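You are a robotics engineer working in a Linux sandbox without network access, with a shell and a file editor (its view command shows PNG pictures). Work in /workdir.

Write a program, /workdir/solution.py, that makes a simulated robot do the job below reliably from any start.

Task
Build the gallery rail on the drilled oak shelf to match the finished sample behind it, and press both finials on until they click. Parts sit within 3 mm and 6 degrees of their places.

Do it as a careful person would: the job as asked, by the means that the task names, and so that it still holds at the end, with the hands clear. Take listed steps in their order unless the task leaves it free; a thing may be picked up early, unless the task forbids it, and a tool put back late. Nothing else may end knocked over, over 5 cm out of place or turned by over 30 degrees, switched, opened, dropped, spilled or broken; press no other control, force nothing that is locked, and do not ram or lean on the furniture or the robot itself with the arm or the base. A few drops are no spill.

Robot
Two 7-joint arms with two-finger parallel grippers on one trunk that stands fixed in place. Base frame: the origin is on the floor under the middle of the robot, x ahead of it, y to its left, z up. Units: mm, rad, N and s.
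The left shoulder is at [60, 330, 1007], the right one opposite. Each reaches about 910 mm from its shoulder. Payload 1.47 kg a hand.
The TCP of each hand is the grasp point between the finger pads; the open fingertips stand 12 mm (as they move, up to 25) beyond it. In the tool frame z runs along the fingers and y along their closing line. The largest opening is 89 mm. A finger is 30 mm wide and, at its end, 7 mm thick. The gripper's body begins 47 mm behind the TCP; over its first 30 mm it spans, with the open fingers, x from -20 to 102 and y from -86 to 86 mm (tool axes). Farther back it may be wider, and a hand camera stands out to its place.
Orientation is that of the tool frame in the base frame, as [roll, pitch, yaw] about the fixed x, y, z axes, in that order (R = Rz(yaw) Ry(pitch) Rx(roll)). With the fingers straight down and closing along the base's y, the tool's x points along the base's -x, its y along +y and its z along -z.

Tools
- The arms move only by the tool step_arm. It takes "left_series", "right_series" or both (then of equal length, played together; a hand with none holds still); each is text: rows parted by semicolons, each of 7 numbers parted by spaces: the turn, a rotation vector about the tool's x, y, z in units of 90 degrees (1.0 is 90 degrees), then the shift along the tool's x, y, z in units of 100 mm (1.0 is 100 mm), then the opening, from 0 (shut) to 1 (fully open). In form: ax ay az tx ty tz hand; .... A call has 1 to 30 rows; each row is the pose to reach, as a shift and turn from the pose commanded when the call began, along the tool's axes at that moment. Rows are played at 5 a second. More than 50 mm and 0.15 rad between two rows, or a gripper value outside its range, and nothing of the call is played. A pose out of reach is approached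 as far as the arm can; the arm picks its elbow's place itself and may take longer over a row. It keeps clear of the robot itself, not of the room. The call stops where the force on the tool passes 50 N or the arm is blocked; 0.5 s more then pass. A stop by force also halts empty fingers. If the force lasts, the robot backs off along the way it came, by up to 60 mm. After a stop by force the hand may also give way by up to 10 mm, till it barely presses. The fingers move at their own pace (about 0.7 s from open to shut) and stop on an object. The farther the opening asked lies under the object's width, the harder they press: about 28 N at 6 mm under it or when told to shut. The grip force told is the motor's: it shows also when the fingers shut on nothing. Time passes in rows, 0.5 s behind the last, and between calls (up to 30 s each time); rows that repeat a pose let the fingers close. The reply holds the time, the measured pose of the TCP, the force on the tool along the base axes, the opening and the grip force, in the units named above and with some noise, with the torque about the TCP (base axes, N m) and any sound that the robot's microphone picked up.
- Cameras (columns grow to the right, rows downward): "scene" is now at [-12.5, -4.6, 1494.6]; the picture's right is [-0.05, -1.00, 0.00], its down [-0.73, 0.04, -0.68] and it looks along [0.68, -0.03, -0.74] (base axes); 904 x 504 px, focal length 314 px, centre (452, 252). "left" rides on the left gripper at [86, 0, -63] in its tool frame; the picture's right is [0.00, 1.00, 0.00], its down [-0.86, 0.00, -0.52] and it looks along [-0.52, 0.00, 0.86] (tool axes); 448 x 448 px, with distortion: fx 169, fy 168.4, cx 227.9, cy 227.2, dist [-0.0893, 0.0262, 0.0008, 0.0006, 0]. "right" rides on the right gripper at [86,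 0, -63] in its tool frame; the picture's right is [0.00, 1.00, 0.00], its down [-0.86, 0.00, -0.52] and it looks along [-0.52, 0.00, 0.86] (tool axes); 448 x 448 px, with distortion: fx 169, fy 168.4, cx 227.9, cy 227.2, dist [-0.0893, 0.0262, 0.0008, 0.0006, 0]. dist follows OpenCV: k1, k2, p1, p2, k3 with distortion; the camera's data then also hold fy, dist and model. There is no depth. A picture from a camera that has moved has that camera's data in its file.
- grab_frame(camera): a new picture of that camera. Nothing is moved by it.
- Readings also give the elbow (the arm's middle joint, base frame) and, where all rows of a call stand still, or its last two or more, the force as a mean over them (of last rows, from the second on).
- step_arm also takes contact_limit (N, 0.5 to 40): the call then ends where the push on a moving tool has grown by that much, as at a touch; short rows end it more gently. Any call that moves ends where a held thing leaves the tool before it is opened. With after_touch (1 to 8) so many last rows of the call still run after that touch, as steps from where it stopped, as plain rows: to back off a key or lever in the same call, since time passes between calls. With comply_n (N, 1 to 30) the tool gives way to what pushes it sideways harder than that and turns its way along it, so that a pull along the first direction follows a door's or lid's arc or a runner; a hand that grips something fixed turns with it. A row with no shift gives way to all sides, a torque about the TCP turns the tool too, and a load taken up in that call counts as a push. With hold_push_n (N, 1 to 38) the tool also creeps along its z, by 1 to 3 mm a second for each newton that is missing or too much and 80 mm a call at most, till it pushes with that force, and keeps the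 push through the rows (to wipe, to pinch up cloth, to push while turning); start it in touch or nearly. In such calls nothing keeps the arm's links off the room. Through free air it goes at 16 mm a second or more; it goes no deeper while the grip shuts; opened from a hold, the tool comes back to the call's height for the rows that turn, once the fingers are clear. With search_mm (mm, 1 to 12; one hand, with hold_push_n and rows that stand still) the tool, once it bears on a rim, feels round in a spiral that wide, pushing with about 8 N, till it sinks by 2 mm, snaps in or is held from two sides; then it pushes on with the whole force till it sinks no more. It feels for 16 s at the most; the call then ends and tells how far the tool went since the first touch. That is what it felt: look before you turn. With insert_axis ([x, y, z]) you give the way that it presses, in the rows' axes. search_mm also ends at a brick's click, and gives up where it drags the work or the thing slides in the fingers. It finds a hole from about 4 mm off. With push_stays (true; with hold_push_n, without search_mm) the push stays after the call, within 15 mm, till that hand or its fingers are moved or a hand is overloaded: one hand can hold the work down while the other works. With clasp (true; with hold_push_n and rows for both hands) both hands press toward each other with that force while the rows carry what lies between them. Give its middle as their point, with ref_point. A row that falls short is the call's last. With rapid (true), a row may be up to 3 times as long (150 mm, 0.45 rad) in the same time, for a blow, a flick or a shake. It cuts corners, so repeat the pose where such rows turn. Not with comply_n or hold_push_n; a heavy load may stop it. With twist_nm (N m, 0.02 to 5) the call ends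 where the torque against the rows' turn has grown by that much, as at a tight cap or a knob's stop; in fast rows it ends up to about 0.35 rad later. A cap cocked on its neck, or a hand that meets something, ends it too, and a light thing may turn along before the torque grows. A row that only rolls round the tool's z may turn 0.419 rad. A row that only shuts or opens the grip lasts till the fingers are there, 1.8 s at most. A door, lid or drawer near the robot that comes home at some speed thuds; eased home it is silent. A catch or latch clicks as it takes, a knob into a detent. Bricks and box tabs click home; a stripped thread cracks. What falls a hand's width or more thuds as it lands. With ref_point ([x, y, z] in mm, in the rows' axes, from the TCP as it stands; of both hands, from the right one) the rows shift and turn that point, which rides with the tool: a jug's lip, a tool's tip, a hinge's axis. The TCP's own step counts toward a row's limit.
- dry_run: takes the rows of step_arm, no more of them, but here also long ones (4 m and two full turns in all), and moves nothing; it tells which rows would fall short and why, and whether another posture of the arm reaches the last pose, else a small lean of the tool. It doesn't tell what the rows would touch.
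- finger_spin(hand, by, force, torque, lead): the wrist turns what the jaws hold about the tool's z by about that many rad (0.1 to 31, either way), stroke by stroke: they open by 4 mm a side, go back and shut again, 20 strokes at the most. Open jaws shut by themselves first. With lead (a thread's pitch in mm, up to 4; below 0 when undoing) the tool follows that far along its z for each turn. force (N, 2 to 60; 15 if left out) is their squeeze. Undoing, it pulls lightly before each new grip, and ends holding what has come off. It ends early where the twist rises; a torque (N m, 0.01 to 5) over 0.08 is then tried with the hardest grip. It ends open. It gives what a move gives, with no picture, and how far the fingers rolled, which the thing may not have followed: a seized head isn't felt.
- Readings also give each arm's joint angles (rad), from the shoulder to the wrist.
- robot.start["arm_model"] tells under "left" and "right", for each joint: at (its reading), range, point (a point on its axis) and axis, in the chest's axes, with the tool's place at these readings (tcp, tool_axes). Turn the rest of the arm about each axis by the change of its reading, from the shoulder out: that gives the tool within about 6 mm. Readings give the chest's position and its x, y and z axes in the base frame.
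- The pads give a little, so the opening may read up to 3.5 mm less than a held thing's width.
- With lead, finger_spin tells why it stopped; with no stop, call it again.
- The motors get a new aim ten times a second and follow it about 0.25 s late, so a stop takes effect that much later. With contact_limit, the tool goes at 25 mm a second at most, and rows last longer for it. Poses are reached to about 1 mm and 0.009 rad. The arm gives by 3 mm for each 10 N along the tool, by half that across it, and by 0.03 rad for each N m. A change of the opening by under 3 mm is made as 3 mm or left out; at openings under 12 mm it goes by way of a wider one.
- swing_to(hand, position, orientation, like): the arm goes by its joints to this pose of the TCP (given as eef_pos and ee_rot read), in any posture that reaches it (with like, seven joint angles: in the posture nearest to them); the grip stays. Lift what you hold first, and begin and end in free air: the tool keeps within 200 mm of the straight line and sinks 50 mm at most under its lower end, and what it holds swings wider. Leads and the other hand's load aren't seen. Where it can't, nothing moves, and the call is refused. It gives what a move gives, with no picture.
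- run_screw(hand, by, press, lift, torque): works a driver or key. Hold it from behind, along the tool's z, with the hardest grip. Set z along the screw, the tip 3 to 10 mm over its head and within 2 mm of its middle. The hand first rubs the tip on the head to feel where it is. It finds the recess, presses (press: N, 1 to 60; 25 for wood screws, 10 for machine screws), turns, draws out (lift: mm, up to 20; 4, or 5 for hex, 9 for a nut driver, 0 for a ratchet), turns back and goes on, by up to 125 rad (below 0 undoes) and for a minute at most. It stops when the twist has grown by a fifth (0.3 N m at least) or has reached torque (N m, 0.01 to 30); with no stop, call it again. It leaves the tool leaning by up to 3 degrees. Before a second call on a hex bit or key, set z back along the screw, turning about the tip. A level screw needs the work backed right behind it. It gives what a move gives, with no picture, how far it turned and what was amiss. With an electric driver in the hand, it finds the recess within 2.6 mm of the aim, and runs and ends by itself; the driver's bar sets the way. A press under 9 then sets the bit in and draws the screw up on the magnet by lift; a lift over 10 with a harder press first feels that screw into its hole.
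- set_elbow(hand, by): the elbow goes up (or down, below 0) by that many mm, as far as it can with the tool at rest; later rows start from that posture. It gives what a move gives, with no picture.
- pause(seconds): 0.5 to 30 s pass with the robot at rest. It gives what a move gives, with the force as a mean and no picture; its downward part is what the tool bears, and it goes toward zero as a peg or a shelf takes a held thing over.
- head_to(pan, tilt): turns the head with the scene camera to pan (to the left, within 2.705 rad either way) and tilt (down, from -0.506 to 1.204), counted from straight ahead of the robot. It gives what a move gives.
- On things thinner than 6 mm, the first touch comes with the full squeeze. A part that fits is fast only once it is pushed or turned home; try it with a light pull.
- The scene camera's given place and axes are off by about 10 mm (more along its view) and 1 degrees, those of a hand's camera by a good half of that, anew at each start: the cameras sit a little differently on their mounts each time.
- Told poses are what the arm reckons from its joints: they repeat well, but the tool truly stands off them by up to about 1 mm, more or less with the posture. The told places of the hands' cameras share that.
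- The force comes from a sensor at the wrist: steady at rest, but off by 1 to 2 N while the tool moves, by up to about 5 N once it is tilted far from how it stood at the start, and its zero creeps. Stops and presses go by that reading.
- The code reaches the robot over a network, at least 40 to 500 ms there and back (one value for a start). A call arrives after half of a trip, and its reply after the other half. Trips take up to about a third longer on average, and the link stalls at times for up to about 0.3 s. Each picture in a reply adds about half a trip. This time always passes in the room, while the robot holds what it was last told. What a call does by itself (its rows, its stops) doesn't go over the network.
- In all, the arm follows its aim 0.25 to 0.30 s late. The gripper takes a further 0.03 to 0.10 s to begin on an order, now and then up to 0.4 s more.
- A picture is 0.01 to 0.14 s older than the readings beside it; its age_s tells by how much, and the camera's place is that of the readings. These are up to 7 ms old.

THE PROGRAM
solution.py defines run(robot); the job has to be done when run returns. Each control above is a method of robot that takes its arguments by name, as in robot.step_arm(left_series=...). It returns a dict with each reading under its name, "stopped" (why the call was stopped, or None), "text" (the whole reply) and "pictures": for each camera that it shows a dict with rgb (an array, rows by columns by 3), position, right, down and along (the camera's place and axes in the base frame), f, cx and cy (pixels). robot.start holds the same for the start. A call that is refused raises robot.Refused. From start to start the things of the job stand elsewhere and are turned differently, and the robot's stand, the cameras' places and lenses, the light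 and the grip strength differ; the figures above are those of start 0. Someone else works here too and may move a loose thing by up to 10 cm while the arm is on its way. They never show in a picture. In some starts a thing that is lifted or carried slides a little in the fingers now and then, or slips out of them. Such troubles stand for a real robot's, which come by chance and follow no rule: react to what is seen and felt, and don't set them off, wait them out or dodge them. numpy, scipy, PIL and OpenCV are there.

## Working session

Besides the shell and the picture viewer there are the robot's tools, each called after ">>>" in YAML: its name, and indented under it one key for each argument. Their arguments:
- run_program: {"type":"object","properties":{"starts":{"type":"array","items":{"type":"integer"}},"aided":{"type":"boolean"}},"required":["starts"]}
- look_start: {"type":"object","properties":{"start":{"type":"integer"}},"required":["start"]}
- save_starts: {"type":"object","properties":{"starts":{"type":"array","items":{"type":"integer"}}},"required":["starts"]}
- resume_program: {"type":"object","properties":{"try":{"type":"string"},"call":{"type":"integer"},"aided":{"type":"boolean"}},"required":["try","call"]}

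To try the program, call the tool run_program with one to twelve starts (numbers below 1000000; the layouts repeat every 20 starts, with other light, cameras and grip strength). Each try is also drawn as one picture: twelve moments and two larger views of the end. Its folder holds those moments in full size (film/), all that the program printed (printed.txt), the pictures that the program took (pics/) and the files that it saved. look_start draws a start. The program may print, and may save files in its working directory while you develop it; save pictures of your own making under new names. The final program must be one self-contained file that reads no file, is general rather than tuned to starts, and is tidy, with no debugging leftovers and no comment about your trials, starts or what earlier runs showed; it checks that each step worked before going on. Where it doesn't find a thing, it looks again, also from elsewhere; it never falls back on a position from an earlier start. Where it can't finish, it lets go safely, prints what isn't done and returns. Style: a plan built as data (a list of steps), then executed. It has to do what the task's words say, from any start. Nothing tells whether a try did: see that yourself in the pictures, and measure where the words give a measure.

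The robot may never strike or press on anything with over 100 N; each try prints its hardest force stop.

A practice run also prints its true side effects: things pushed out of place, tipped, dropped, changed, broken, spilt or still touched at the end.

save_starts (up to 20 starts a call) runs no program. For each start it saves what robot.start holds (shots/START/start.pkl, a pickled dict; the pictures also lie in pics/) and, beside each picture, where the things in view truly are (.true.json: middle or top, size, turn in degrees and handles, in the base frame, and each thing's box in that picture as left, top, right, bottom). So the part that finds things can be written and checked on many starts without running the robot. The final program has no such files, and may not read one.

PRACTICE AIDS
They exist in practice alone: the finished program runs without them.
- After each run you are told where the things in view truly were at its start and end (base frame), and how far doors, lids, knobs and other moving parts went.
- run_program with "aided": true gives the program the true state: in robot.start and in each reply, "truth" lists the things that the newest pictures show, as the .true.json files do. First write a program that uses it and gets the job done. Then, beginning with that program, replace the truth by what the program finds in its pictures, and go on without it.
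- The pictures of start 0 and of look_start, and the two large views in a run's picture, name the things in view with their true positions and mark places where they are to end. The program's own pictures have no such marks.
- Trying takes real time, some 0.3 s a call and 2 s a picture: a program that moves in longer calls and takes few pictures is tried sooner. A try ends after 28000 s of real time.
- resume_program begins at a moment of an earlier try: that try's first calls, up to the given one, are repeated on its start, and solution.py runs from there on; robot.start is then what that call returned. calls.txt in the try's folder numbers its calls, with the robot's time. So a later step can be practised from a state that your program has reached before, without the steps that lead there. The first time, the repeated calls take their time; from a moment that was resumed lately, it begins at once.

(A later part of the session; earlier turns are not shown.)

>>> run_program:
  starts: [41,42,43,47,48,50,54,55]
  aided: true

```text
start 41: the program ran to its end; ended at 1526 s after 874 calls; force stops 0; side effects: none; picture: runs/023_start41/film.png
truly, at the start (base frame, mm): drilled oak shelf middle [745.0, 90.0, 751.0], turned -90.0 degrees; turned spindle middle [676.0, 471.0, 781.0], turned -90.0 degrees; turned spindle middle [676.0, 435.0, 781.0], turned -90.0 degrees; turned spindle middle [676.0, 399.0, 781.0], turned -90.0 degrees; turned spindle middle [676.0, 363.0, 781.0], turned -90.0 degrees; turned spindle middle [724.0, 471.0, 781.0], turned -90.0 degrees; turned spindle middle [724.0, 435.0, 781.0], turned -90.0 degrees; turned spindle middle [724.0, 399.0, 781.0], turned -90.0 degrees; turned spindle middle [724.0, 363.0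, 781.0], turned -90.0 degrees; dark corner post middle [676.0, 507.0, 788.0], turned -90.0 degrees; short top rail middle [771.0, -196.0, 747.0], turned -86.0 degrees; dark corner post middle [724.0, 507.0, 788.0], turned -90.0 degrees; short top rail middle [750.0, -282.0, 747.0], turned -103.0 degrees; long top rail middle [581.0, 51.0, 747.0], turned -88.0 degrees; dark finial middle [566.0, -199.0, 752.0], turned -85.0 degrees; dark finial middle [608.0, -247.0, 749.0], turned -154.0 degrees
truly, at the end (base frame, mm): drilled oak shelf middle [745.0, 90.0, 751.0], turned -90.0 degrees; turned spindle middle [683.0, 198.0, 784.0], turned -149.0 degrees; turned spindle middle [683.0, 126.0, 784.0], turned -159.0 degrees; turned spindle middle [683.0, 54.0, 784.0], turned -159.0 degrees; turned spindle middle [683.0, -18.0, 784.0], turned -169.0 degrees; dark corner post middle [683.0, -90.0, 791.0], turned -180.0 degrees; short top rail middle [745.0, -90.0, 814.0], turned -90.0 degrees; dark corner post middle [683.0, 270.0, 791.0], turned -110.0 degrees; short top rail middle [745.0, 270.0, 814.0], turned -90.0 degrees; long top rail middle [683.0, 90.0, 814.0], turned -90.0 degrees; dark finial middle [683.0, -90.0, 833.0], turned -72.0 degrees; dark finial middle [644.0, 352.0, 749.0], turned 178.0 degrees
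{('long rail', 1): 2, ('finial', 2): 5}
Mishap: the long rail slipped out of the fingers.
Mishap: the finial slipped out of the fingers.
Mishap: the finial did not stay where it was put.
Mishap: the fingers did not get hold of the finial.
Mishap: the fingers did not get hold of the finial.
Mishap: the fingers did not get hold of the finial.
Not done: set a finial on its post.
Not done: press a finial home.

start 42: the program ran to its end; ended at 1260 s after 697 calls; force stops 0; side effects: none; picture: runs/023_start42/film.png
truly, at the start (base frame, mm): drilled oak shelf middle [745.0, 90.0, 751.0], turned -90.0 degrees; turned spindle middle [676.0, 471.0, 781.0], turned -90.0 degrees; turned spindle middle [676.0, 435.0, 781.0], turned -90.0 degrees; turned spindle middle [676.0, 399.0, 781.0], turned -90.0 degrees; turned spindle middle [676.0, 363.0, 781.0], turned -90.0 degrees; turned spindle middle [724.0, 471.0, 781.0], turned -90.0 degrees; turned spindle middle [724.0, 435.0, 781.0], turned -90.0 degrees; turned spindle middle [724.0, 399.0, 781.0], turned -90.0 degrees; turned spindle middle [724.0, 363.0, 781.0], turned -90.0 degrees; dark corner post middle [676.0, 507.0, 788.0], turned -90.0 degrees; short top rail middle [711.0, -197.0, 747.0], turned -105.0 degrees; dark corner post middle [724.0, 507.0, 788.0], turned -90.0 degrees; short top rail middle [709.0, -291.0, 747.0], turned -82.0 degrees; long top rail middle [593.0, 157.0, 747.0], turned -98.0 degrees; dark finial middle [607.0, -117.0, 749.0], turned -154.0 degrees; dark finial middle [527.0, -240.0, 752.0], turned -66.0 degrees
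truly, at the end (base frame, mm): drilled oak shelf middle [745.0, 90.0, 751.0], turned -90.0 degrees; turned spindle middle [805.0, 270.0, 784.0], turned -101.0 degrees; turned spindle middle [683.0, 198.0, 784.0], turned -149.0 degrees; turned spindle middle [683.0, 126.0, 784.0], turned -159.0 degrees; turned spindle middle [683.0, 54.0, 784.0], turned -161.0 degrees; turned spindle middle [745.0, 270.0, 784.0], turned -160.0 degrees; turned spindle middle [683.0, -18.0, 784.0], turned -169.0 degrees; dark corner post middle [683.0, -90.0, 791.0], turned -179.0 degrees; short top rail middle [745.0, 270.0, 814.0], turned -90.0 degrees; dark corner post middle [683.0, 270.0, 791.0], turned -110.0 degrees; short top rail middle [745.0, -90.0, 814.0], turned -90.0 degrees; long top rail middle [683.0, 90.0, 814.0], turned -90.0 degrees; dark finial middle [683.0, 270.0, 833.0], turned 141.0 degrees; dark finial middle [683.0, -90.0, 833.0], turned -61.0 degrees
{('finial', 1): 3, ('short rail', 2): 14}
Mishap: the short rail slipped out of the fingers.
Mishap: the finial slipped out of the fingers.

start 43: the program ran to its end; ended at 1239 s after 693 calls; force stops 0; side effects: none; picture: runs/023_start43/film.png
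truly, at the start (base frame, mm): drilled oak shelf middle [729.0, -3.0, 751.0], turned 99.0 degrees; turned spindle middle [676.0, 421.0, 781.0], turned -90.0 degrees; turned spindle middle [676.0, 385.0, 781.0], turned -90.0 degrees; turned spindle middle [676.0, 349.0, 781.0], turned -90.0 degrees; turned spindle middle [676.0, 313.0, 781.0], turned -90.0 degrees; turned spindle middle [724.0, 421.0, 781.0], turned -90.0 degrees; turned spindle middle [724.0, 385.0, 781.0], turned -90.0 degrees; turned spindle middle [724.0, 349.0, 781.0], turned -90.0 degrees; turned spindle middle [724.0, 313.0, 781.0], turned -90.0 degrees; dark corner post middle [676.0, 457.0, 788.0], turned -90.0 degrees; short top rail middle [739.0, -263.0, 747.0], turned -91.0 degrees; dark corner post middle [724.0, 457.0, 788.0], turned -90.0 degrees; short top rail middle [763.0, -344.0, 747.0], turned -60.0 degrees; long top rail middle [551.0, -8.0, 747.0], turned -100.0 degrees; dark finial middle [556.0, -226.0, 752.0], turned -85.0 degrees; dark finial middle [554.0, -267.0, 752.0], turned -83.0 degrees
truly, at the end (base frame, mm): drilled oak shelf middle [734.0, 0.0, 751.0], turned 101.0 degrees; turned spindle middle [788.0, 46.0, 784.0], turned -150.0 degrees; turned spindle middle [802.0, -25.0, 784.0], turned -158.0 degrees; turned spindle middle [815.0, -95.0, 784.0], turned -179.0 degrees; turned spindle middle [701.0, 177.0, 784.0], turned -84.0 degrees; turned spindle middle [642.0, 166.0, 784.0], turned -159.0 degrees; turned spindle middle [775.0, 117.0, 784.0], turned -158.0 degrees; turned spindle middle [767.0, -177.0, 784.0], turned 178.0 degrees; turned spindle middle [709.0, -188.0, 784.0], turned -180.0 degrees; dark corner post middle [828.0, -166.0, 791.0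], turned 176.0 degrees; short top rail middle [768.0, -177.0, 814.0], turned 100.0 degrees; dark corner post middle [762.0, 188.0, 791.0], turned -120.0 degrees; short top rail middle [701.0, 177.0, 814.0], turned 101.0 degrees; long top rail middle [795.0, 11.0, 814.0], turned -79.0 degrees; dark finial middle [762.0, 188.0, 833.0], turned -77.0 degrees; dark finial middle [828.0, -166.0, 833.0], turned -135.0 degrees
{('spindle', 1): 25, ('short rail', 1): 6}
Mishap: the spindle slipped out of the fingers.
Mishap: the short rail slipped out of the fingers.

start 47: the program ran to its end; ended at 1649 s after 813 calls; force stops 0; side effects: none; picture: runs/023_start47/film.png
truly, at the start (base frame, mm): drilled oak shelf middle [718.0, -48.0, 751.0], turned -96.0 degrees; turned spindle middle [676.0, 371.0, 781.0], turned -90.0 degrees; turned spindle middle [676.0, 335.0, 781.0], turned -90.0 degrees; turned spindle middle [676.0, 299.0, 781.0], turned -90.0 degrees; turned spindle middle [676.0, 263.0, 781.0], turned -90.0 degrees; turned spindle middle [724.0, 371.0, 781.0], turned -90.0 degrees; turned spindle middle [724.0, 335.0, 781.0], turned -90.0 degrees; turned spindle middle [724.0, 299.0, 781.0], turned -90.0 degrees; turned spindle middle [724.0, 263.0, 781.0], turned -90.0 degrees; dark corner post middle [676.0, 407.0, 788.0], turned -90.0 degrees; short top rail middle [688.0, -297.0, 747.0], turned -90.0 degrees; dark corner post middle [724.0, 407.0, 788.0], turned -90.0 degrees; short top rail middle [700.0, -360.0, 747.0], turned -100.0 degrees; long top rail middle [543.0, 1.0, 747.0], turned 89.0 degrees; dark finial middle [575.0, -236.0, 749.0], turned -30.0 degrees; dark finial middle [575.0, -291.0, 752.0], turned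 -106.0 degrees
truly, at the end (base frame, mm): drilled oak shelf middle [718.0, -48.0, 751.0], turned -96.0 degrees; turned spindle middle [660.0, -6.0, 784.0], turned -151.0 degrees; turned spindle middle [667.0, 66.0, 784.0], turned -171.0 degrees; turned spindle middle [653.0, -78.0, 784.0], turned -175.0 degrees; turned spindle middle [796.0, 125.0, 784.0], turned -147.0 degrees; turned spindle middle [736.0, 131.0, 784.0], turned 108.0 degrees; turned spindle middle [645.0, -149.0, 784.0], turned 130.0 degrees; dark corner post middle [638.0, -221.0, 791.0], turned 144.0 degrees; short top rail middle [736.0, 131.0, 814.0], turned -96.0 degrees; dark corner post middle [674.0, 137.0, 791.0], turned -114.0 degrees; short top rail middle [700.0, -227.0, 814.0], turned -96.0 degrees; long top rail middle [656.0, -42.0, 814.0], turned 84.0 degrees; dark finial middle [575.0, -236.0, 749.0], turned -30.0 degrees; dark finial middle [525.0, -276.0, 752.0], turned -85.0 degrees
{('long rail', 1): 19, ('spindle', 1): 7}
Mishap: the spindle slipped out of the fingers.
Mishap: the spindle slipped out of the fingers.
Mishap: the spindle slipped out of the fingers.
Mishap: the post slipped out of the fingers.
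Mishap: the short rail slipped out of the fingers.
Mishap: the long rail slipped out of the fingers.
Not done: lay the long rail.
Not done: set a finial on its post.
Not done: press a finial home.
Not done: set a finial on its post.
Not done: press a finial home.

start 48: the program ran to its end; ended at 911 s after 521 calls; force stops 0; side effects: none; picture: runs/023_start48/film.png
truly, at the start (base frame, mm): drilled oak shelf middle [745.0, -10.0, 751.0], turned -90.0 degrees; turned spindle middle [676.0, 371.0, 781.0], turned -90.0 degrees; turned spindle middle [676.0, 335.0, 781.0], turned -90.0 degrees; turned spindle middle [676.0, 299.0, 781.0], turned -90.0 degrees; turned spindle middle [676.0, 263.0, 781.0], turned -90.0 degrees; turned spindle middle [724.0, 371.0, 781.0], turned -90.0 degrees; turned spindle middle [724.0, 335.0, 781.0], turned -90.0 degrees; turned spindle middle [724.0, 299.0, 781.0], turned -90.0 degrees; turned spindle middle [724.0, 263.0, 781.0], turned -90.0 degrees; dark corner post middle [676.0, 407.0, 788.0], turned -90.0 degrees; short top rail middle [716.0, -287.0, 747.0], turned -95.0 degrees; dark corner post middle [724.0, 407.0, 788.0], turned -90.0 degrees; short top rail middle [738.0, -386.0, 747.0], turned -104.0 degrees; long top rail middle [579.0, -50.0, 747.0], turned -94.0 degrees; dark finial middle [607.0, -307.0, 752.0], turned -98.0 degrees; dark finial middle [530.0, -323.0, 752.0], turned -58.0 degrees
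truly, at the end (base frame, mm): drilled oak shelf middle [745.0, -10.0, 751.0], turned -90.0 degrees; turned spindle middle [608.0, -46.0, 748.0], turned -163.0 degrees; turned spindle middle [805.0, 170.0, 784.0], turned -80.0 degrees; turned spindle middle [683.0, -118.0, 784.0], turned -178.0 degrees; turned spindle middle [805.0, -190.0, 784.0], turned -111.0 degrees; turned spindle middle [683.0, 98.0, 784.0], turned -170.0 degrees; turned spindle middle [683.0, 26.0, 784.0], turned -169.0 degrees; turned spindle middle [683.0, -46.0, 784.0], turned -169.0 degrees; turned spindle middle [745.0, -190.0, 784.0], turned 172.0 degrees; dark corner post middle [683.0, -190.0, 791.0], turned -80.0 degrees; short top rail middle [716.0, -287.0, 747.0], turned -95.0 degrees; dark corner post middle [632.0, 170.0, 780.0], turned -111.0 degrees; short top rail middle [738.0, -386.0, 747.0], turned -104.0 degrees; long top rail middle [580.0, -50.0, 747.0], turned -94.0 degrees; dark finial middle [607.0, -307.0, 752.0], turned -98.0 degrees; dark finial middle [530.0, -323.0, 752.0], turned -58.0 degrees
{('spindle', 5): 19, ('post', 2): 20}
Mishap: the spindle slipped out of the fingers.
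Mishap: the spindle slipped out of the fingers.
Mishap: the post slipped out of the fingers.
Mishap: the fingers did not get hold of the spindle.
Mishap: the fingers did not get hold of the spindle.
Mishap: the fingers did not get hold of the spindle.
Not done: stand a spindle.
Not done: stand a post.
Not done: lay a short rail.
Not done: lay a short rail.
Not done: lay the long rail.
Not done: set a finial on its post.
Not done: press a finial home.
Not done: set a finial on its post.
Not done: press a finial home.

start 50: the program ran to its end; ended at 1429 s after 722 calls; force stops 0; side effects: none; picture: runs/023_start50/film.png
truly, at the start (base frame, mm): drilled oak shelf middle [762.0, 59.0, 751.0], turned 83.0 degrees; turned spindle middle [676.0, 421.0, 781.0], turned -90.0 degrees; turned spindle middle [676.0, 385.0, 781.0], turned -90.0 degrees; turned spindle middle [676.0, 349.0, 781.0], turned -90.0 degrees; turned spindle middle [676.0, 313.0, 781.0], turned -90.0 degrees; turned spindle middle [724.0, 421.0, 781.0], turned -90.0 degrees; turned spindle middle [724.0, 385.0, 781.0], turned -90.0 degrees; turned spindle middle [724.0, 349.0, 781.0], turned -90.0 degrees; turned spindle middle [724.0, 313.0, 781.0], turned -90.0 degrees; dark corner post middle [676.0, 457.0, 788.0], turned -90.0 degrees; short top rail middle [741.0, -253.0, 747.0], turned -102.0 degrees; dark corner post middle [724.0, 457.0, 788.0], turned -90.0 degrees; short top rail middle [704.0, -343.0, 747.0], turned -95.0 degrees; long top rail middle [570.0, 107.0, 747.0], turned -93.0 degrees; dark finial middle [586.0, -249.0, 752.0], turned -66.0 degrees; dark finial middle [547.0, -208.0, 752.0], turned -105.0 degrees
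truly, at the end (base frame, mm): drilled oak shelf middle [761.0, 59.0, 751.0], turned 83.0 degrees; turned spindle middle [837.0, 158.0, 784.0], turned -156.0 degrees; turned spindle middle [827.0, 86.0, 784.0], turned -156.0 degrees; turned spindle middle [809.0, -56.0, 784.0], turned -168.0 degrees; turned spindle middle [739.0, -120.0, 784.0], turned 171.0 degrees; turned spindle middle [724.0, 245.0, 784.0], turned -113.0 degrees; turned spindle middle [818.0, 15.0, 784.0], turned -168.0 degrees; turned spindle middle [679.0, -113.0, 784.0], turned -175.0 degrees; dark corner post middle [800.0, -128.0, 791.0], turned -70.0 degrees; short top rail middle [739.0, -120.0, 814.0], turned 83.0 degrees; dark corner post middle [845.0, 229.0, 791.0], turned -175.0 degrees; short top rail middle [784.0, 237.0, 814.0], turned 83.0 degrees; long top rail middle [823.0, 50.0, 814.0], turned 83.0 degrees; dark finial middle [896.0, 311.0, 749.0], turned -171.0 degrees; dark finial middle [858.0, 325.0, 752.0], turned -13.0 degrees
{('spindle', 8): 1, ('finial', 2): 5}
Mishap: the shelf is not where it was.
Mishap: the finial slipped out of the fingers.
Mishap: the shelf is not where it was.
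Mishap: the shelf is not where it was.
Mishap: the shelf is not where it was.
Mishap: the shelf is not where it was.
Not done: set a finial on its post.
Not done: press a finial home.
Not done: set a finial on its post.
Not done: press a finial home.

start 54: the program ran to its end; ended at 1288 s after 710 calls; force stops 0; side effects: none; picture: runs/023_start54/film.png
truly, at the start (base frame, mm): drilled oak shelf middle [767.0, 3.0, 751.0], turned 100.0 degrees; turned spindle middle [676.0, 371.0, 781.0], turned -90.0 degrees; turned spindle middle [676.0, 335.0, 781.0], turned -90.0 degrees; turned spindle middle [676.0, 299.0, 781.0], turned -90.0 degrees; turned spindle middle [676.0, 263.0, 781.0], turned -90.0 degrees; turned spindle middle [724.0, 371.0, 781.0], turned -90.0 degrees; turned spindle middle [724.0, 335.0, 781.0], turned -90.0 degrees; turned spindle middle [724.0, 299.0, 781.0], turned -90.0 degrees; turned spindle middle [724.0, 263.0, 781.0], turned -90.0 degrees; dark corner post middle [676.0, 407.0, 788.0], turned -90.0 degrees; short top rail middle [749.0, -309.0, 747.0], turned -92.0 degrees; dark corner post middle [724.0, 407.0, 788.0], turned -90.0 degrees; short top rail middle [725.0, -376.0, 747.0], turned -91.0 degrees; long top rail middle [564.0, -8.0, 747.0], turned -98.0 degrees; dark finial middle [595.0, -256.0, 752.0], turned -71.0 degrees; dark finial middle [580.0, -339.0, 752.0], turned -121.0 degrees
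truly, at the end (base frame, mm): drilled oak shelf middle [767.0, 3.0, 751.0], turned 100.0 degrees; turned spindle middle [848.0, -92.0, 784.0], turned -135.0 degrees; turned spindle middle [736.0, 181.0, 784.0], turned -154.0 degrees; turned spindle middle [800.0, -174.0, 784.0], turned -154.0 degrees; turned spindle middle [741.0, -184.0, 784.0], turned -95.0 degrees; turned spindle middle [810.0, 121.0, 784.0], turned -170.0 degrees; turned spindle middle [823.0, 50.0, 784.0], turned -158.0 degrees; turned spindle middle [836.0, -21.0, 784.0], turned -166.0 degrees; turned spindle middle [675.0, 169.0, 784.0], turned -50.0 degrees; dark corner post middle [861.0, -163.0, 791.0], turned 156.0 degrees; short top rail middle [738.0, 181.0, 819.0], turned 100.0 degrees; dark corner post middle [798.0, 192.0, 791.0], turned -110.0 degrees; short top rail middle [801.0, -173.0, 815.0], turned 100.0 degrees; long top rail middle [830.0, 15.0, 814.0], turned -80.0 degrees; dark finial middle [800.0, 192.0, 834.0], turned -91.0 degrees; dark finial middle [862.0, -162.0, 833.0], turned -65.0 degrees
{('post', 2): 10, ('short rail', 1): 4}
Mishap: the right arm did not get where it was sent.
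Mishap: the short rail slipped out of the fingers.
Mishap: the shelf is not where it was.

start 55: the program ran to its end; ended at 1401 s after 732 calls; force stops 0; side effects: none; picture: runs/023_start55/film.png
truly, at the start (base frame, mm): drilled oak shelf middle [755.0, 97.0, 751.0], turned -89.0 degrees; turned spindle middle [676.0, 471.0, 781.0], turned -90.0 degrees; turned spindle middle [676.0, 435.0, 781.0], turned -90.0 degrees; turned spindle middle [676.0, 399.0, 781.0], turned -90.0 degrees; turned spindle middle [676.0, 363.0, 781.0], turned -90.0 degrees; turned spindle middle [724.0, 471.0, 781.0], turned -90.0 degrees; turned spindle middle [724.0, 435.0, 781.0], turned -90.0 degrees; turned spindle middle [724.0, 399.0, 781.0], turned -90.0 degrees; turned spindle middle [724.0, 363.0, 781.0], turned -90.0 degrees; dark corner post middle [676.0, 507.0, 788.0], turned -90.0 degrees; short top rail middle [744.0, -197.0, 747.0], turned -75.0 degrees; dark corner post middle [724.0, 507.0, 788.0], turned -90.0 degrees; short top rail middle [724.0, -281.0, 747.0], turned -72.0 degrees; long top rail middle [560.0, 93.0, 747.0], turned -100.0 degrees; dark finial middle [598.0, -180.0, 749.0], turned -134.0 degrees; dark finial middle [566.0, -235.0, 752.0], turned -95.0 degrees
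truly, at the end (base frame, mm): drilled oak shelf middle [755.0, 97.0, 751.0], turned -89.0 degrees; turned spindle middle [811.0, 279.0, 784.0], turned -133.0 degrees; turned spindle middle [691.0, 204.0, 784.0], turned -146.0 degrees; turned spindle middle [692.0, 132.0, 784.0], turned -158.0 degrees; turned spindle middle [693.0, 60.0, 784.0], turned -158.0 degrees; turned spindle middle [751.0, 277.0, 784.0], turned -159.0 degrees; turned spindle middle [695.0, -12.0, 784.0], turned -167.0 degrees; dark corner post middle [697.0, -84.0, 791.0], turned -69.0 degrees; short top rail middle [751.0, 277.0, 814.0], turned -89.0 degrees; dark corner post middle [689.0, 276.0, 791.0], turned -93.0 degrees; short top rail middle [759.0, -83.0, 814.0], turned -89.0 degrees; long top rail middle [693.0, 96.0, 814.0], turned -89.0 degrees; dark finial middle [689.0, 276.0, 833.0], turned 148.0 degrees; dark finial middle [697.0, -84.0, 833.0], turned -71.0 degrees
{('post', 2): 9, ('spindle', 7): 25}
Mishap: the spindle slipped out of the fingers.
Mishap: the post slipped out of the fingers.
Mishap: the short rail is not where it was.
```

```bash
cd /workdir/runs; grep -n -A70 'TROUBLE the shelf' 023_start50/log.txt | cut -c1-210 | head -150
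```

```text
193:[c461 v85 t918] TROUBLE the shelf is not where it was
194-[c489 v94 t970] refresh shelf [-0.1   1.51 -0.21  0.02 -0.08  0.1 ] 0.99
195-[c489 v94 t970] refresh rack [-0.07 -0.05 -0.76  0.03  0.05  0.07] 0.97
196-[c489 v94 t970] refresh finial [ 0.55 -0.52 -0.56 -0.    0.    0.28] 0.97
197-[c489 v94 t970]    there? finial [845.54 229.77 821.51] [0.63 0.77]
198-[c497 v97 t989]    fit 0.93 [  0.    -0.     1.   741.38]
199-[c497 v97 t989] lead finial 0.71 [858.7  324.76 741.09   3.27   3.9 ] -> 1.00 [858.65 324.41 753.13] [ 0. -0.  1.] 
200-[c497 v97 t989] FOUND finial [858.65 324.41 753.13] None
201-[c497 v97 t989] ===== set a finial on its post 0.38 left [858.65 324.41 753.13] [-7.53 28.01 -0.  ] grip [-1.03 -5.87 31.2 ] 35.00 -> [845.53 229.77 833.26] [ 2.77 28.04  0.01]
202-[c499 v98 t994] refresh finial [-1.   -0.11 -0.16  0.   -0.   12.47] 0.93
203-[c505 v98 t1004] gripped 18.00 [0.3 0.3 0.6] [-0.52  0.05  0.31 -0.08 -0.11 -0.04]
204-[c506 v98 t1005]    DEV DROP after row 3
205-[c507 v98 t1008] TROUBLE the finial slipped out of the fingers
206-[c531 v107 t1051] refresh shelf [ 0.07 -0.48 -0.11 -0.05 -0.18 -0.02] 0.99
207-[c531 v107 t1051] refresh rack [-0.32  0.04 -1.02 -0.07  0.08  0.04] 0.97
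208-[c531 v107 t1051] refresh finial [ 0.08  0.17 -0.21 -0.01  0.   13.87] 0.90
209-[c531 v107 t1051]    there? finial [845.66 229.27 821.51] [0.47 0.51]
210-[c539 v110 t1070]    fit 0.84 [ -1.     0.     0.   750.71]
211-[c539 v110 t1070] lead finial 0.71 [895.79 309.96 740.72  99.46   2.52] -> 1.00 [896.14 311.54 750.71] [-1.  0.  0.] 
212-[c539 v110 t1070] FOUND finial [896.14 311.54 750.71] None
213-[c539 v110 t1070] ===== set a finial on its post 0.48 left [ 547.65 -208.29  753.25] [-78.17  28.01   0.02] grip [ 2.06 -5.59 31.2 ] 35.00 -> [845.65 229.28 833.26] [ 2.75 28.04  0.01]
214-[c541 v111 t1077] refresh finial [-0.29  0.07 -0.08  0.01  0.01 -1.4 ] 0.98
215-[c546 v111 t1085] gripped 18.40 [0.9 0.5 0.7] [-0.31  0.32  0.09  0.02 -0.1  -0.25]
216-[c550 v112 t1096] in hand [-0.02  0.21  0.04 -0.01 -0.02 -0.  ] 0.54 at [844.66 326.37 765.97]
217-[c552 v113 t1100] refresh shelf [ 0.06  0.49  0.    0.   -0.    0.32] 0.16
218:[c552 v113 t1100] TROUBLE the shelf is not where it was
219-[c580 v122 t1150] refresh shelf [-0.19  0.2   0.17 -0.05 -0.2   0.  ] 0.99
220-[c580 v122 t1150] refresh rack [ 0.1   0.1  -0.72  0.06  0.07 -0.07] 0.97
221-[c580 v122 t1150] refresh finial [-2.1  -1.38  1.82 -0.01 -0.   -2.59] 0.59
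222-[c580 v122 t1150]    there? finial [845.45 229.48 821.51] [0.87]
223-[c588 v125 t1168]    fit 0.88 [ -1.     0.     0.   750.37]
224-[c588 v125 t1168] lead finial 0.76 [893.03 310.73 744.26 103.84  20.05] -> 1.00 [896.28 311.62 750.37] [-1.  0.  0.] 
225-[c588 v125 t1168] FOUND finial [896.28 311.62 750.37] None
226-[c588 v125 t1168]    there? finial [845.45 229.48 821.51] [0.87]
227-[c594 v128 t1181]    fit 0.93 [  0.    -0.     1.   741.36]
228-[c594 v128 t1181] lead finial 0.73 [845.66 325.88 741.59 -12.97   7.85] -> 1.00 [845.7  326.23 753.11] [ 0. -0.  1.] 
229-[c594 v128 t1181] FOUND finial [845.7  326.23 753.11] None
230-[c594 v128 t1181] ===== set a finial on its post 0.40 left [845.7  326.23 753.11] [-15.35  28.01  -0.01] grip [-5.87  1.04 31.2 ] 35.00 -> [845.44 229.48 833.26] [ 2.76 28.04  0.01]
231-[c596 v129 t1186] refresh finial [-0.36  0.18 -0.22  0.02 -0.   -0.36] 0.95
232-[c601 v129 t1195] gripped 18.40 [0.3 0.4 0.3] [-0.7   0.23  0.58  0.07  0.07  0.24]
233-[c604 v130 t1199] in hand [-0.17  0.21 -0.11 -0.01 -0.09 -0.01] 0.53 at [845.87 325.4  765.81]
234-[c606 v131 t1202] refresh shelf [ 0.06  0.49  0.    0.   -0.    0.01] 0.16
235:[c606 v131 t1202] TROUBLE the shelf is not where it was
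236-[c634 v140 t1255] refresh shelf [ 0.01 -0.69 -0.59 -0.01 -0.16 -0.01] 0.99
237-[c634 v140 t1255] refresh rack [ 0.2  -0.29 -0.67  0.02 -0.04  0.02] 0.98
238-[c634 v140 t1255] refresh finial [-0.24 -0.36 -0.11  0.    0.   -1.1 ] 0.61
239-[c634 v140 t1255]    there? finial [845.5  228.77 821.51] [0.75 0.77]
240-[c642 v143 t1274]    fit 0.84 [ -1.     0.     0.   749.81]
241-[c642 v143 t1274] lead finial 0.79 [892.89 313.74 743.93 105.46  21.75] -> 1.00 [896.28 311.58 749.89] [-1.  0.  0.] 
242-[c642 v143 t1274] FOUND finial [896.28 311.58 749.89] None
243-[c642 v143 t1274]    there? finial [845.5  228.77 821.51] [0.75 0.77]
244-[c648 v146 t1287]    fit 0.93 [ -0.     0.     1.   741.74]
245-[c648 v146 t1287] lead finial 0.72 [863.1  328.35 747.82  27.38  49.58] -> 1.00 [857.44 325.62 753.49] [-0.  0.  1.] 
246-[c648 v146 t1287] FOUND finial [857.44 325.62 753.49] None
247-[c648 v146 t1287] ===== set a finial on its post 0.38 left [857.44 325.62 753.49] [ 9.35 27.98  0.01] grip [-2.05  5.6  31.2 ] 35.00 -> [845.49 228.77 833.26] [ 2.74 28.04  0.01]
248-[c650 v147 t1291] refresh finial [  0.33  -0.09  -0.15   0.     0.   -19.72] 0.95
249-[c655 v147 t1300] gripped 18.40 [0.2 0.7 0.2] [0.07 0.33 0.6  0.2  0.04 0.19]
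250-[c658 v148 t1304] in hand [-0.19  0.11 -0.15 -0.   -0.09 -0.  ] 0.55 at [857.55 324.53 768.34]
251-[c660 v149 t1308] refresh shelf [ 0.11  1.    0.    0.   -0.    0.98] 0.16
252:[c660 v149 t1308] TROUBLE the shelf is not where it was
253-[c688 v158 t1360] refresh shelf [-0.14 -0.14 -0.4   0.02 -0.3  -0.04] 0.99
254-[c688 v158 t1360] refresh rack [ 0.02 -0.02 -0.53 -0.08  0.01 -0.03] 0.98
255-[c688 v158 t1360] refresh finial [ 0.1  -0.41 -0.23  0.   -0.   -0.99] 0.66
256-[c688 v158 t1360]    there? finial [845.48 228.57 821.51] [0.76 0.27]
257-[c696 v161 t1379]    fit 0.81 [ -1.     0.     0.   750.15]
258-[c696 v161 t1379] lead finial 0.76 [895.73 312.09 742.26  98.02  11.6 ] -> 1.00 [896.31 311.44 750.15] [-1.  0.  0.] 
259-[c696 v161 t1379] FOUND finial [896.31 311.44 750.15] None
260-[c696 v161 t1379]    there? finial [845.48 228.57 821.51] [0.76 0.27]
261-[c702 v164 t1391]    fit 0.96 [  0.     0.     1.   741.62]
262-[c702 v164 t1391] lead finial 0.70 [856.94 324.3  740.59  -7.2    0.  ] -> 1.00 [858.26 324.33 753.37] [0. 0. 1.] 
263-[c702 v164 t1391] FOUND finial [858.26 324.33 753.37] None
264-[c702 v164 t1391] ===== set a finial on its post 0.38 left [858.26 324.33 753.37] [ 8.71 28.01  0.  ] grip [ 0.01 -5.96 31.2 ] 35.00 -> [845.47 228.57 833.26] [ 2.7  28.04  0.01]
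265-[c704 v165 t1396] refresh finial [ 0.03  0.05 -0.12  0.    0.   16.74] 0.95
266-[c709 v165 t1405] gripped 18.00 [0.5 0.8 0.5] [-0.14 -0.26  0.04 -0.23 -0.22 -0.2 ]
267-[c712 v166 t1409] in hand [-0.32 -0.08 -0.22  0.   -0.16  0.  ] 0.55 at [845.55 324.17 765.05]
268-[c714 v167 t1412] refresh shelf [ 0.24  1.58  0.04 -0.02  0.01 -0.33] 0.20
269:[c714 v167 t1412] TROUBLE the shelf is not where it was
```

View /workdir/runs/023_start50/film.png

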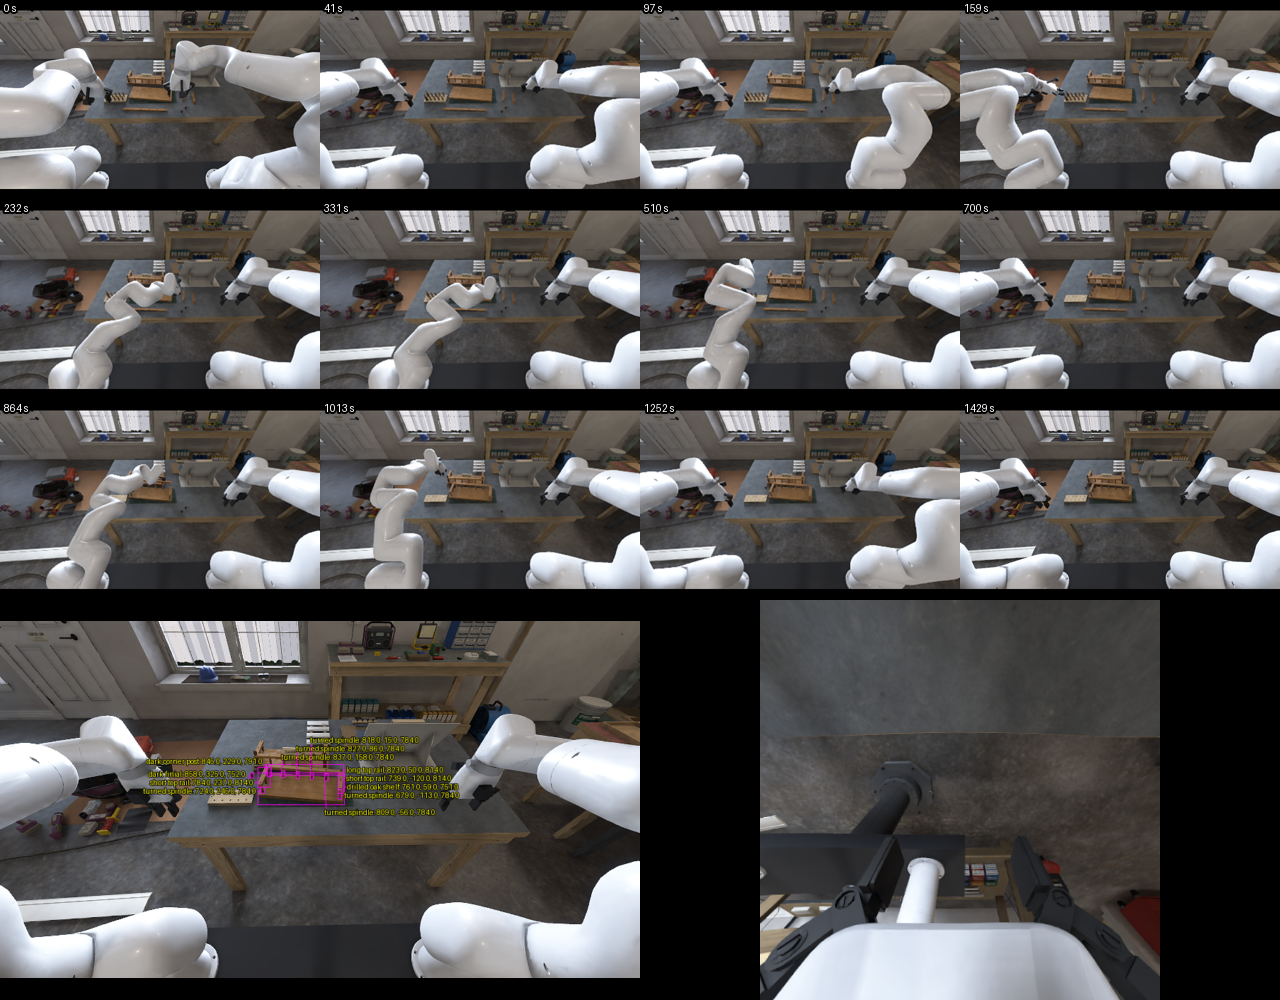

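```bash
cd /workdir/dev; cat view.py; cat o15.py | head -40; cat off.py; python view.py ../runs/023_start50/v112.pkl ../runs/023_start50/v111.pkl -s 1.3 -c 2
```

```text
import sys, pickle, numpy as np
from PIL import Image, ImageDraw
def load(f):
    if f.endswith('.png'): return Image.open(f).convert('RGB')
    d=pickle.load(open(f,'rb'))
    p=d['pictures'] if 'pictures' in d else {'x':d}
    return Image.fromarray(list(p.values())[0]['rgb'])
def sheet(files, scale=2, cols=2, crop=None, rot=True, out='dev/v.png'):
    ims=[]
    for f in files:
        im=load(f)
        if crop: im=im.crop(crop)
        if rot: im=im.rotate(180)
        im=im.resize((int(im.width*scale),int(im.height*scale)),Image.BICUBIC)
        ImageDraw.Draw(im).text((4,4),f.split('/')[-1],fill=(255,255,0))
        ims.append(im)
    w=max(i.width for i in ims); h=max(i.height for i in ims)
    W=Image.new('RGB',(w*min(cols,len(ims)),h*((len(ims)+cols-1)//cols)))
    for i,im in enumerate(ims): W.paste(im,((i%cols)*w,(i//cols)*h))
    W.save(out)
if __name__=='__main__':
    import argparse
    a=argparse.ArgumentParser(); a.add_argument('f',nargs='+'); a.add_argument('-s',type=float,default=2); a.add_argument('-c',type=int,default=2); a.add_argument('--crop'); a.add_argument('--norot',action='store_true'); a.add_argument('-o',default='dev/v.png')
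    a=a.parse_args()
    sheet(a.f,a.s,a.c,tuple(map(int,a.crop.split(','))) if a.crop else None,not a.norot,a.o)
exec(open('/workdir/dev/off.py').read())
import re,os
def loadck(d,c):
    cks=sorted(int(f[-8:-4]) for f in glob.glob(d+'/ck*.pkl'))
    n=max(k for k in cks if k<=c)
    return restore(d+'/ck%04d.pkl'%n,FakeRobot(S0))
def rawview(b,d,n):
    r=pickle.load(open(d+'/v%03d.pkl'%n,'rb')); side=list(r['pictures'])[0]
    a=[x for x in b.arms if x.side==side][0]; a.read(r['state']); return View(a,r['pictures'][side])
def fit_local(thing,views,others,spread,pivot,reach):
    global find_edges
    fe=find_edges
    def fe2(view,th,pose,o,span):
        m=fe(view,th,pose,o,span)
        if m is None: return m
        k=norm(place(pose,m.points)-pivot[:3,3],axis=1)<reach
        return Marks(m.view,*[x[k] for x in m[1:]])
    find_edges=fe2
    try: return fit(thing,views,others,spread,pivot)
    finally: find_edges=fe
if __name__=='__main__':
  for d in sys.argv[1:]:
    L=open(d+'/log.txt').read().split('\n'); goal=None
    for i,l in enumerate(L):
        m=re.match(r'\[c(\d+) v(\d+) t\d+\] (.*)',l)
        if not m: continue
        c,v,t=int(m[1]),int(m[2]),m[3]
        if t.startswith('====='): goal=np.array(t.split('-> [')[1].split(']')[0].split(),float); head=t; seen=False
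        if t.startswith('in hand'): seen=True
        if t.startswith('refresh shelf') and seen:
            seen=False
            b=loadck(d,c); V=rawview(b,d,v-1); V0=rawview(b,d,v-2); sh=b.shelf
            piv=frame((*goal[:2],sh.pose[2,3]+(0 if 'stand' in head else 60))); loc=place(inv(sh.pose),piv[None,:3,3])
            puts=[]
            for l2 in L[i:]:
                if '=====' in l2: break
                if '] put' in l2: puts.append(l2)
            O=b.others(sh)
            base,_=fit(sh,[V],O,RESTING); p0=place(base,loc)[0]
            out=[]
import sys,glob,pickle,time
sys.path.insert(0,'/workdir/dev')
src=''.join(open(f).read() for f in sorted(glob.glob('/workdir/dev/src/*.py')))
exec(compile(src+open('/workdir/dev/shim.py').read(),'core','exec'))
from PIL import Image, ImageDraw
np.set_printoptions(precision=2,suppress=True,linewidth=170)
class FakeRobot:
    def __init__(s,start): s.start=start
S0=pickle.load(open('/workdir/shots/0/start.pkl','rb'))
class Run:
    def __init__(s,d):
        s.d=d; s.arms={}; s.raw={}
        for f in sorted(glob.glob(d+'/v*.pkl')):
            r=pickle.load(open(f,'rb')); n=int(f[-7:-4]); s.raw[n]=r
            side=list(r['pictures'])[0]
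            if side!='scene' and side not in s.arms:
                st=dict(r['state']); st['pictures']=r['pictures']; st['arm_model']=S0['arm_model']
                s.arms[side]=Arm(FakeRobot(st),side)
    def side(s,n): return list(s.raw[n]['pictures'])[0]
    def view(s,n):
        r=s.raw[n]; a=s.arms[s.side(n)]; a.read(r['state']); return View(a,r['pictures'][a.side])
    def truth(s,n=0):
        T=s.raw[n]['truth']; return T['things'] if isinstance(T,dict) else T
def draw(view,things,others=(),scale=2,crop=None,span=2):
    im=Image.fromarray(np.clip(view.rgb*1.4,0,255).astype(np.uint8))
    l,t=0,0
    if crop is not None:
        l,t=int(crop[0]),int(crop[1]); im=im.crop(tuple(int(c) for c in crop))
    im=im.resize((im.width*scale,im.height*scale),Image.BICUBIC); D=ImageDraw.Draw(im)
    for th in things:
        m=find_edges(view,th,th.pose,[o for o in others if o is not th],span)
        if m is None: continue
        for p,n,o,c in zip(m.pixels,m.normals,m.offsets,m.clear):
            q=(p-[l,t]+0.5)*scale; D.ellipse([q[0]-.8,q[1]-.8,q[0]+.8,q[1]+.8],fill=(0,255,255) if c else (255,0,0))
            if c and scale>3:
                q=(p+n*o-[l,t]+0.5)*scale; D.point([q[0],q[1]],fill=(255,255,0))
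    return im
def sheet(ims,cols,out='/workdir/dev/v.png'):
    w=max(i.width for i in ims); h=max(i.height for i in ims)
    W=Image.new('RGB',(w*min(cols,len(ims)),h*((len(ims)+cols-1)//cols)))
    for i,im in enumerate(ims): W.paste(im,((i%cols)*w,(i//cols)*h))
    W.save(out)
def calib(r,ns):
    t=r.truth()[0]; V=[r.view(n) for n in ns]
    sh=Thing(SHELF,frame((*t['centre'][:2],761),t['yaw']+90))
    sh.local,share=fit(sh,V,[],np.array([10,10,10,.2,.2,5]),spans=(14,8,4,2,2),mount_spread=np.array([8,8,15,1,1,1]))
    return sh
def around(v,p,w):
    c=v.pixels(np.array([p]))[0]; return (c[0]-w,c[1]-w,c[0]+w,c[1]+w)Traceback (most recent call last):
  File "/workdir/dev/view.py", line 25, in <module>
    sheet(a.f,a.s,a.c,tuple(map(int,a.crop.split(','))) if a.crop else None,not a.norot,a.o)
    ~~~~~^^^^^^^^^^^^^^^^^^^^^^^^^^^^^^^^^^^^^^^^^^^^^^^^^^^^^^^^^^^^^^^^^^^^^^^^^^^^^^^^^^^
  File "/workdir/dev/view.py", line 20, in sheet
    W.save(out)
    ~~~~~~^^^^^
    fp = builtins.open(filename, "w+b")
FileNotFoundError: [Errno 2] No such file or directory: 'dev/v.png'
```

View /workdir/dev/v.png

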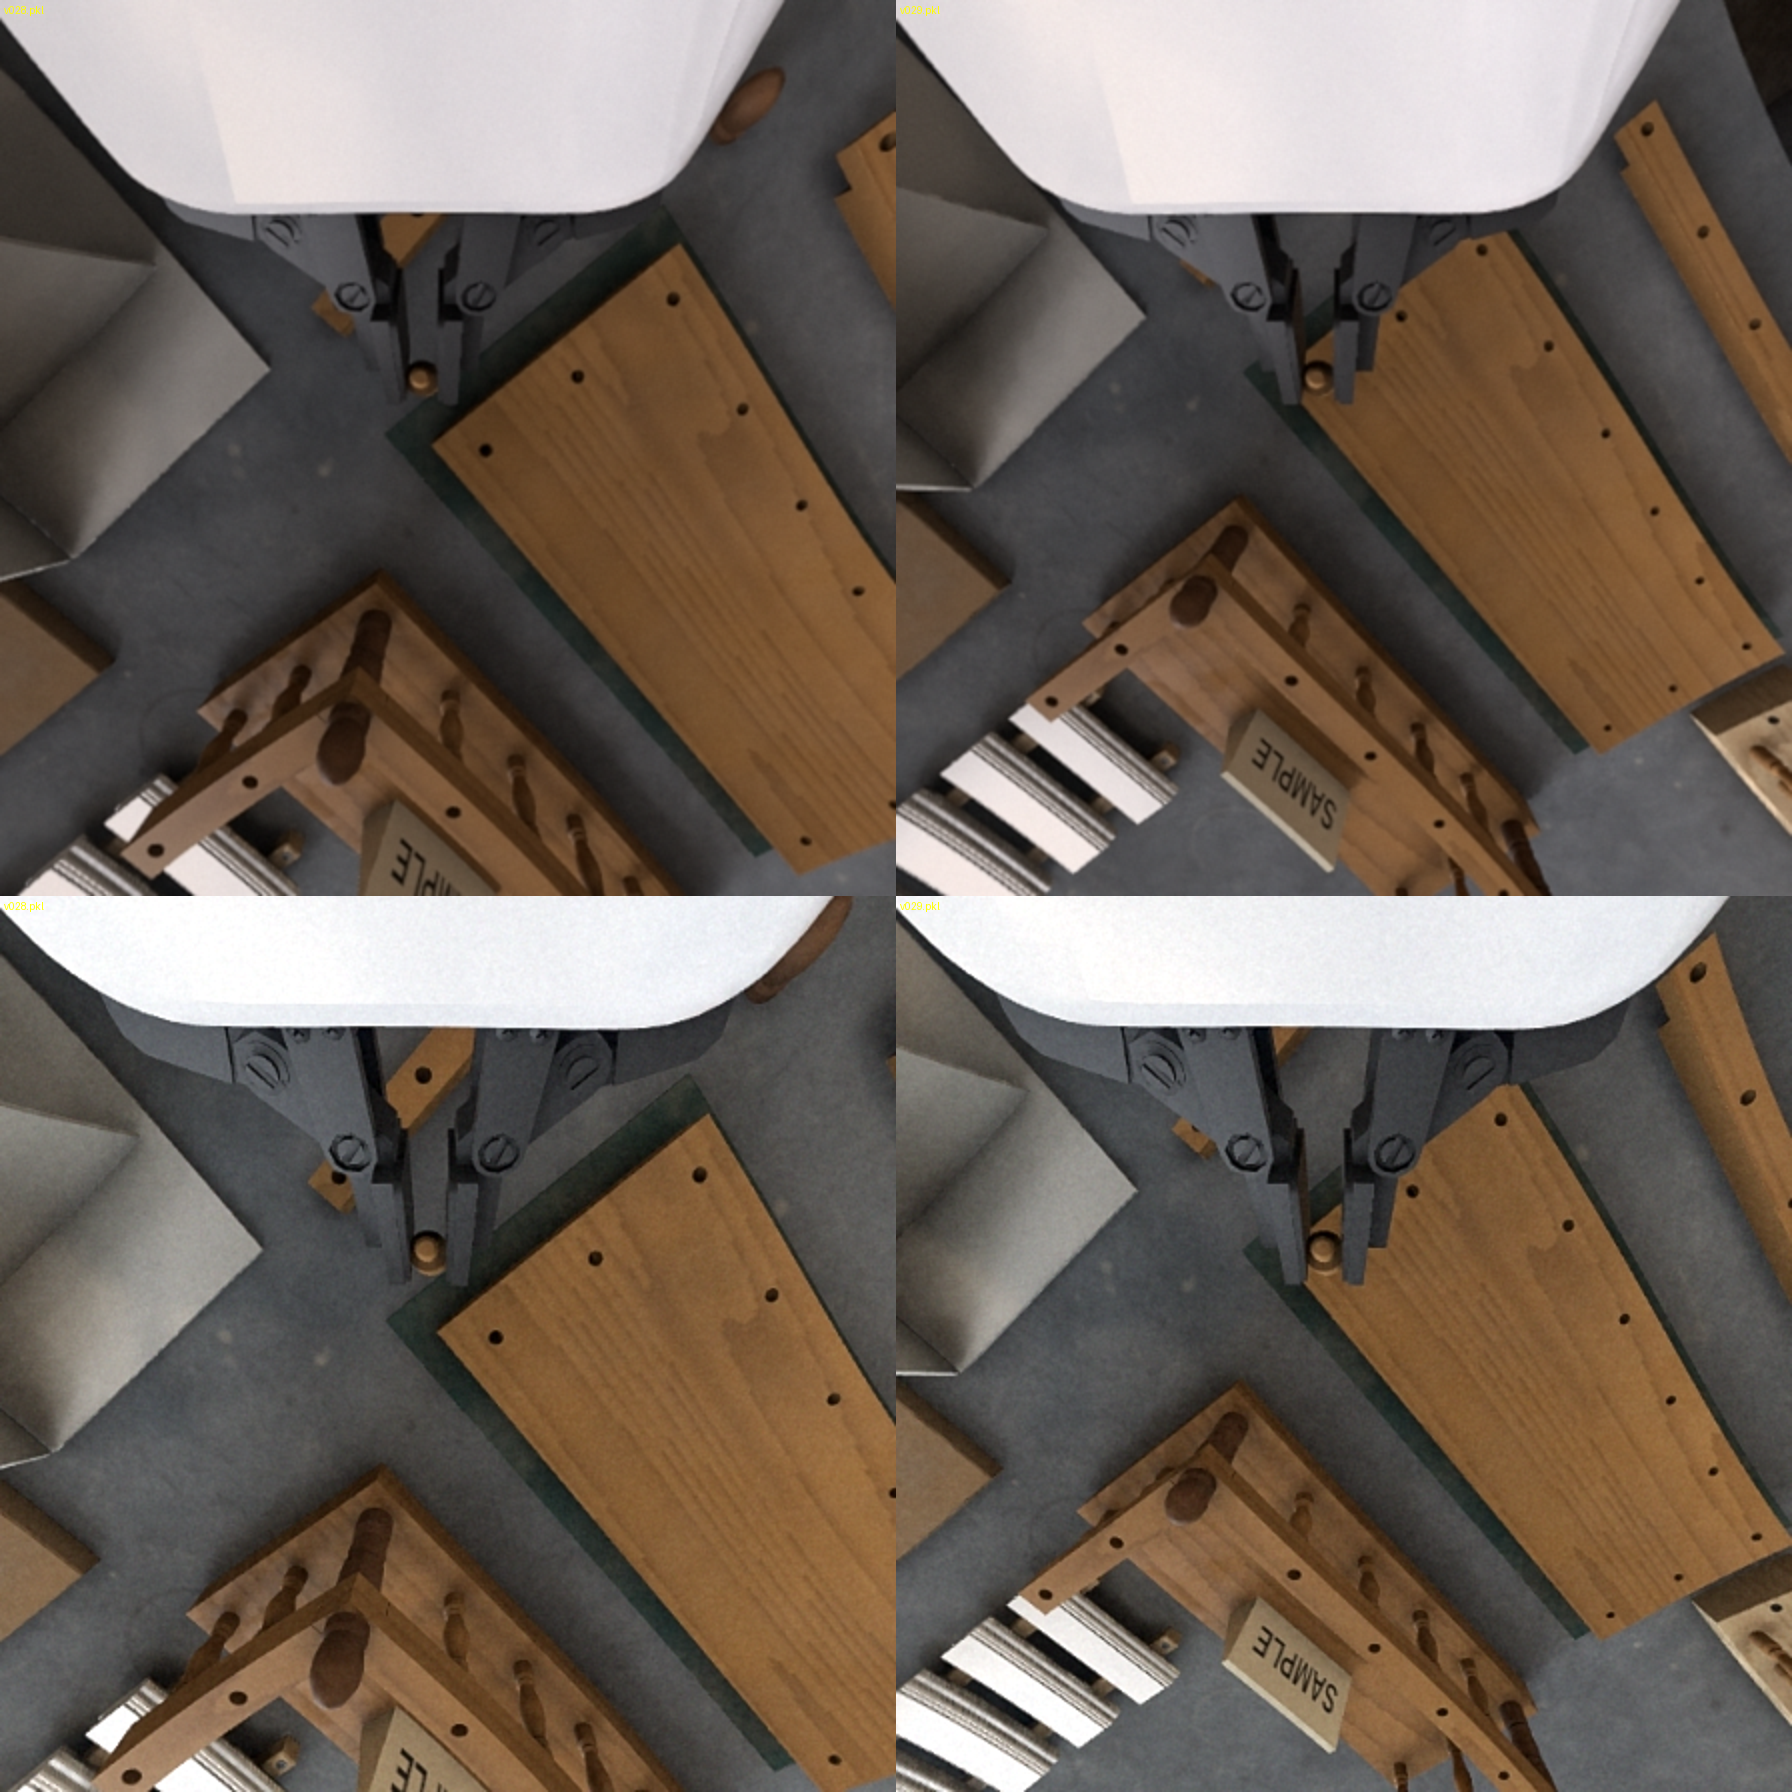

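```bash
cd /workdir; sed -i "s#'dev/v.png'#'/workdir/dev/v.png'#g" dev/view.py; python dev/view.py runs/023_start50/v112.pkl runs/023_start50/v111.pkl -s 1.2 -c 2
```

```text
(no output)
```

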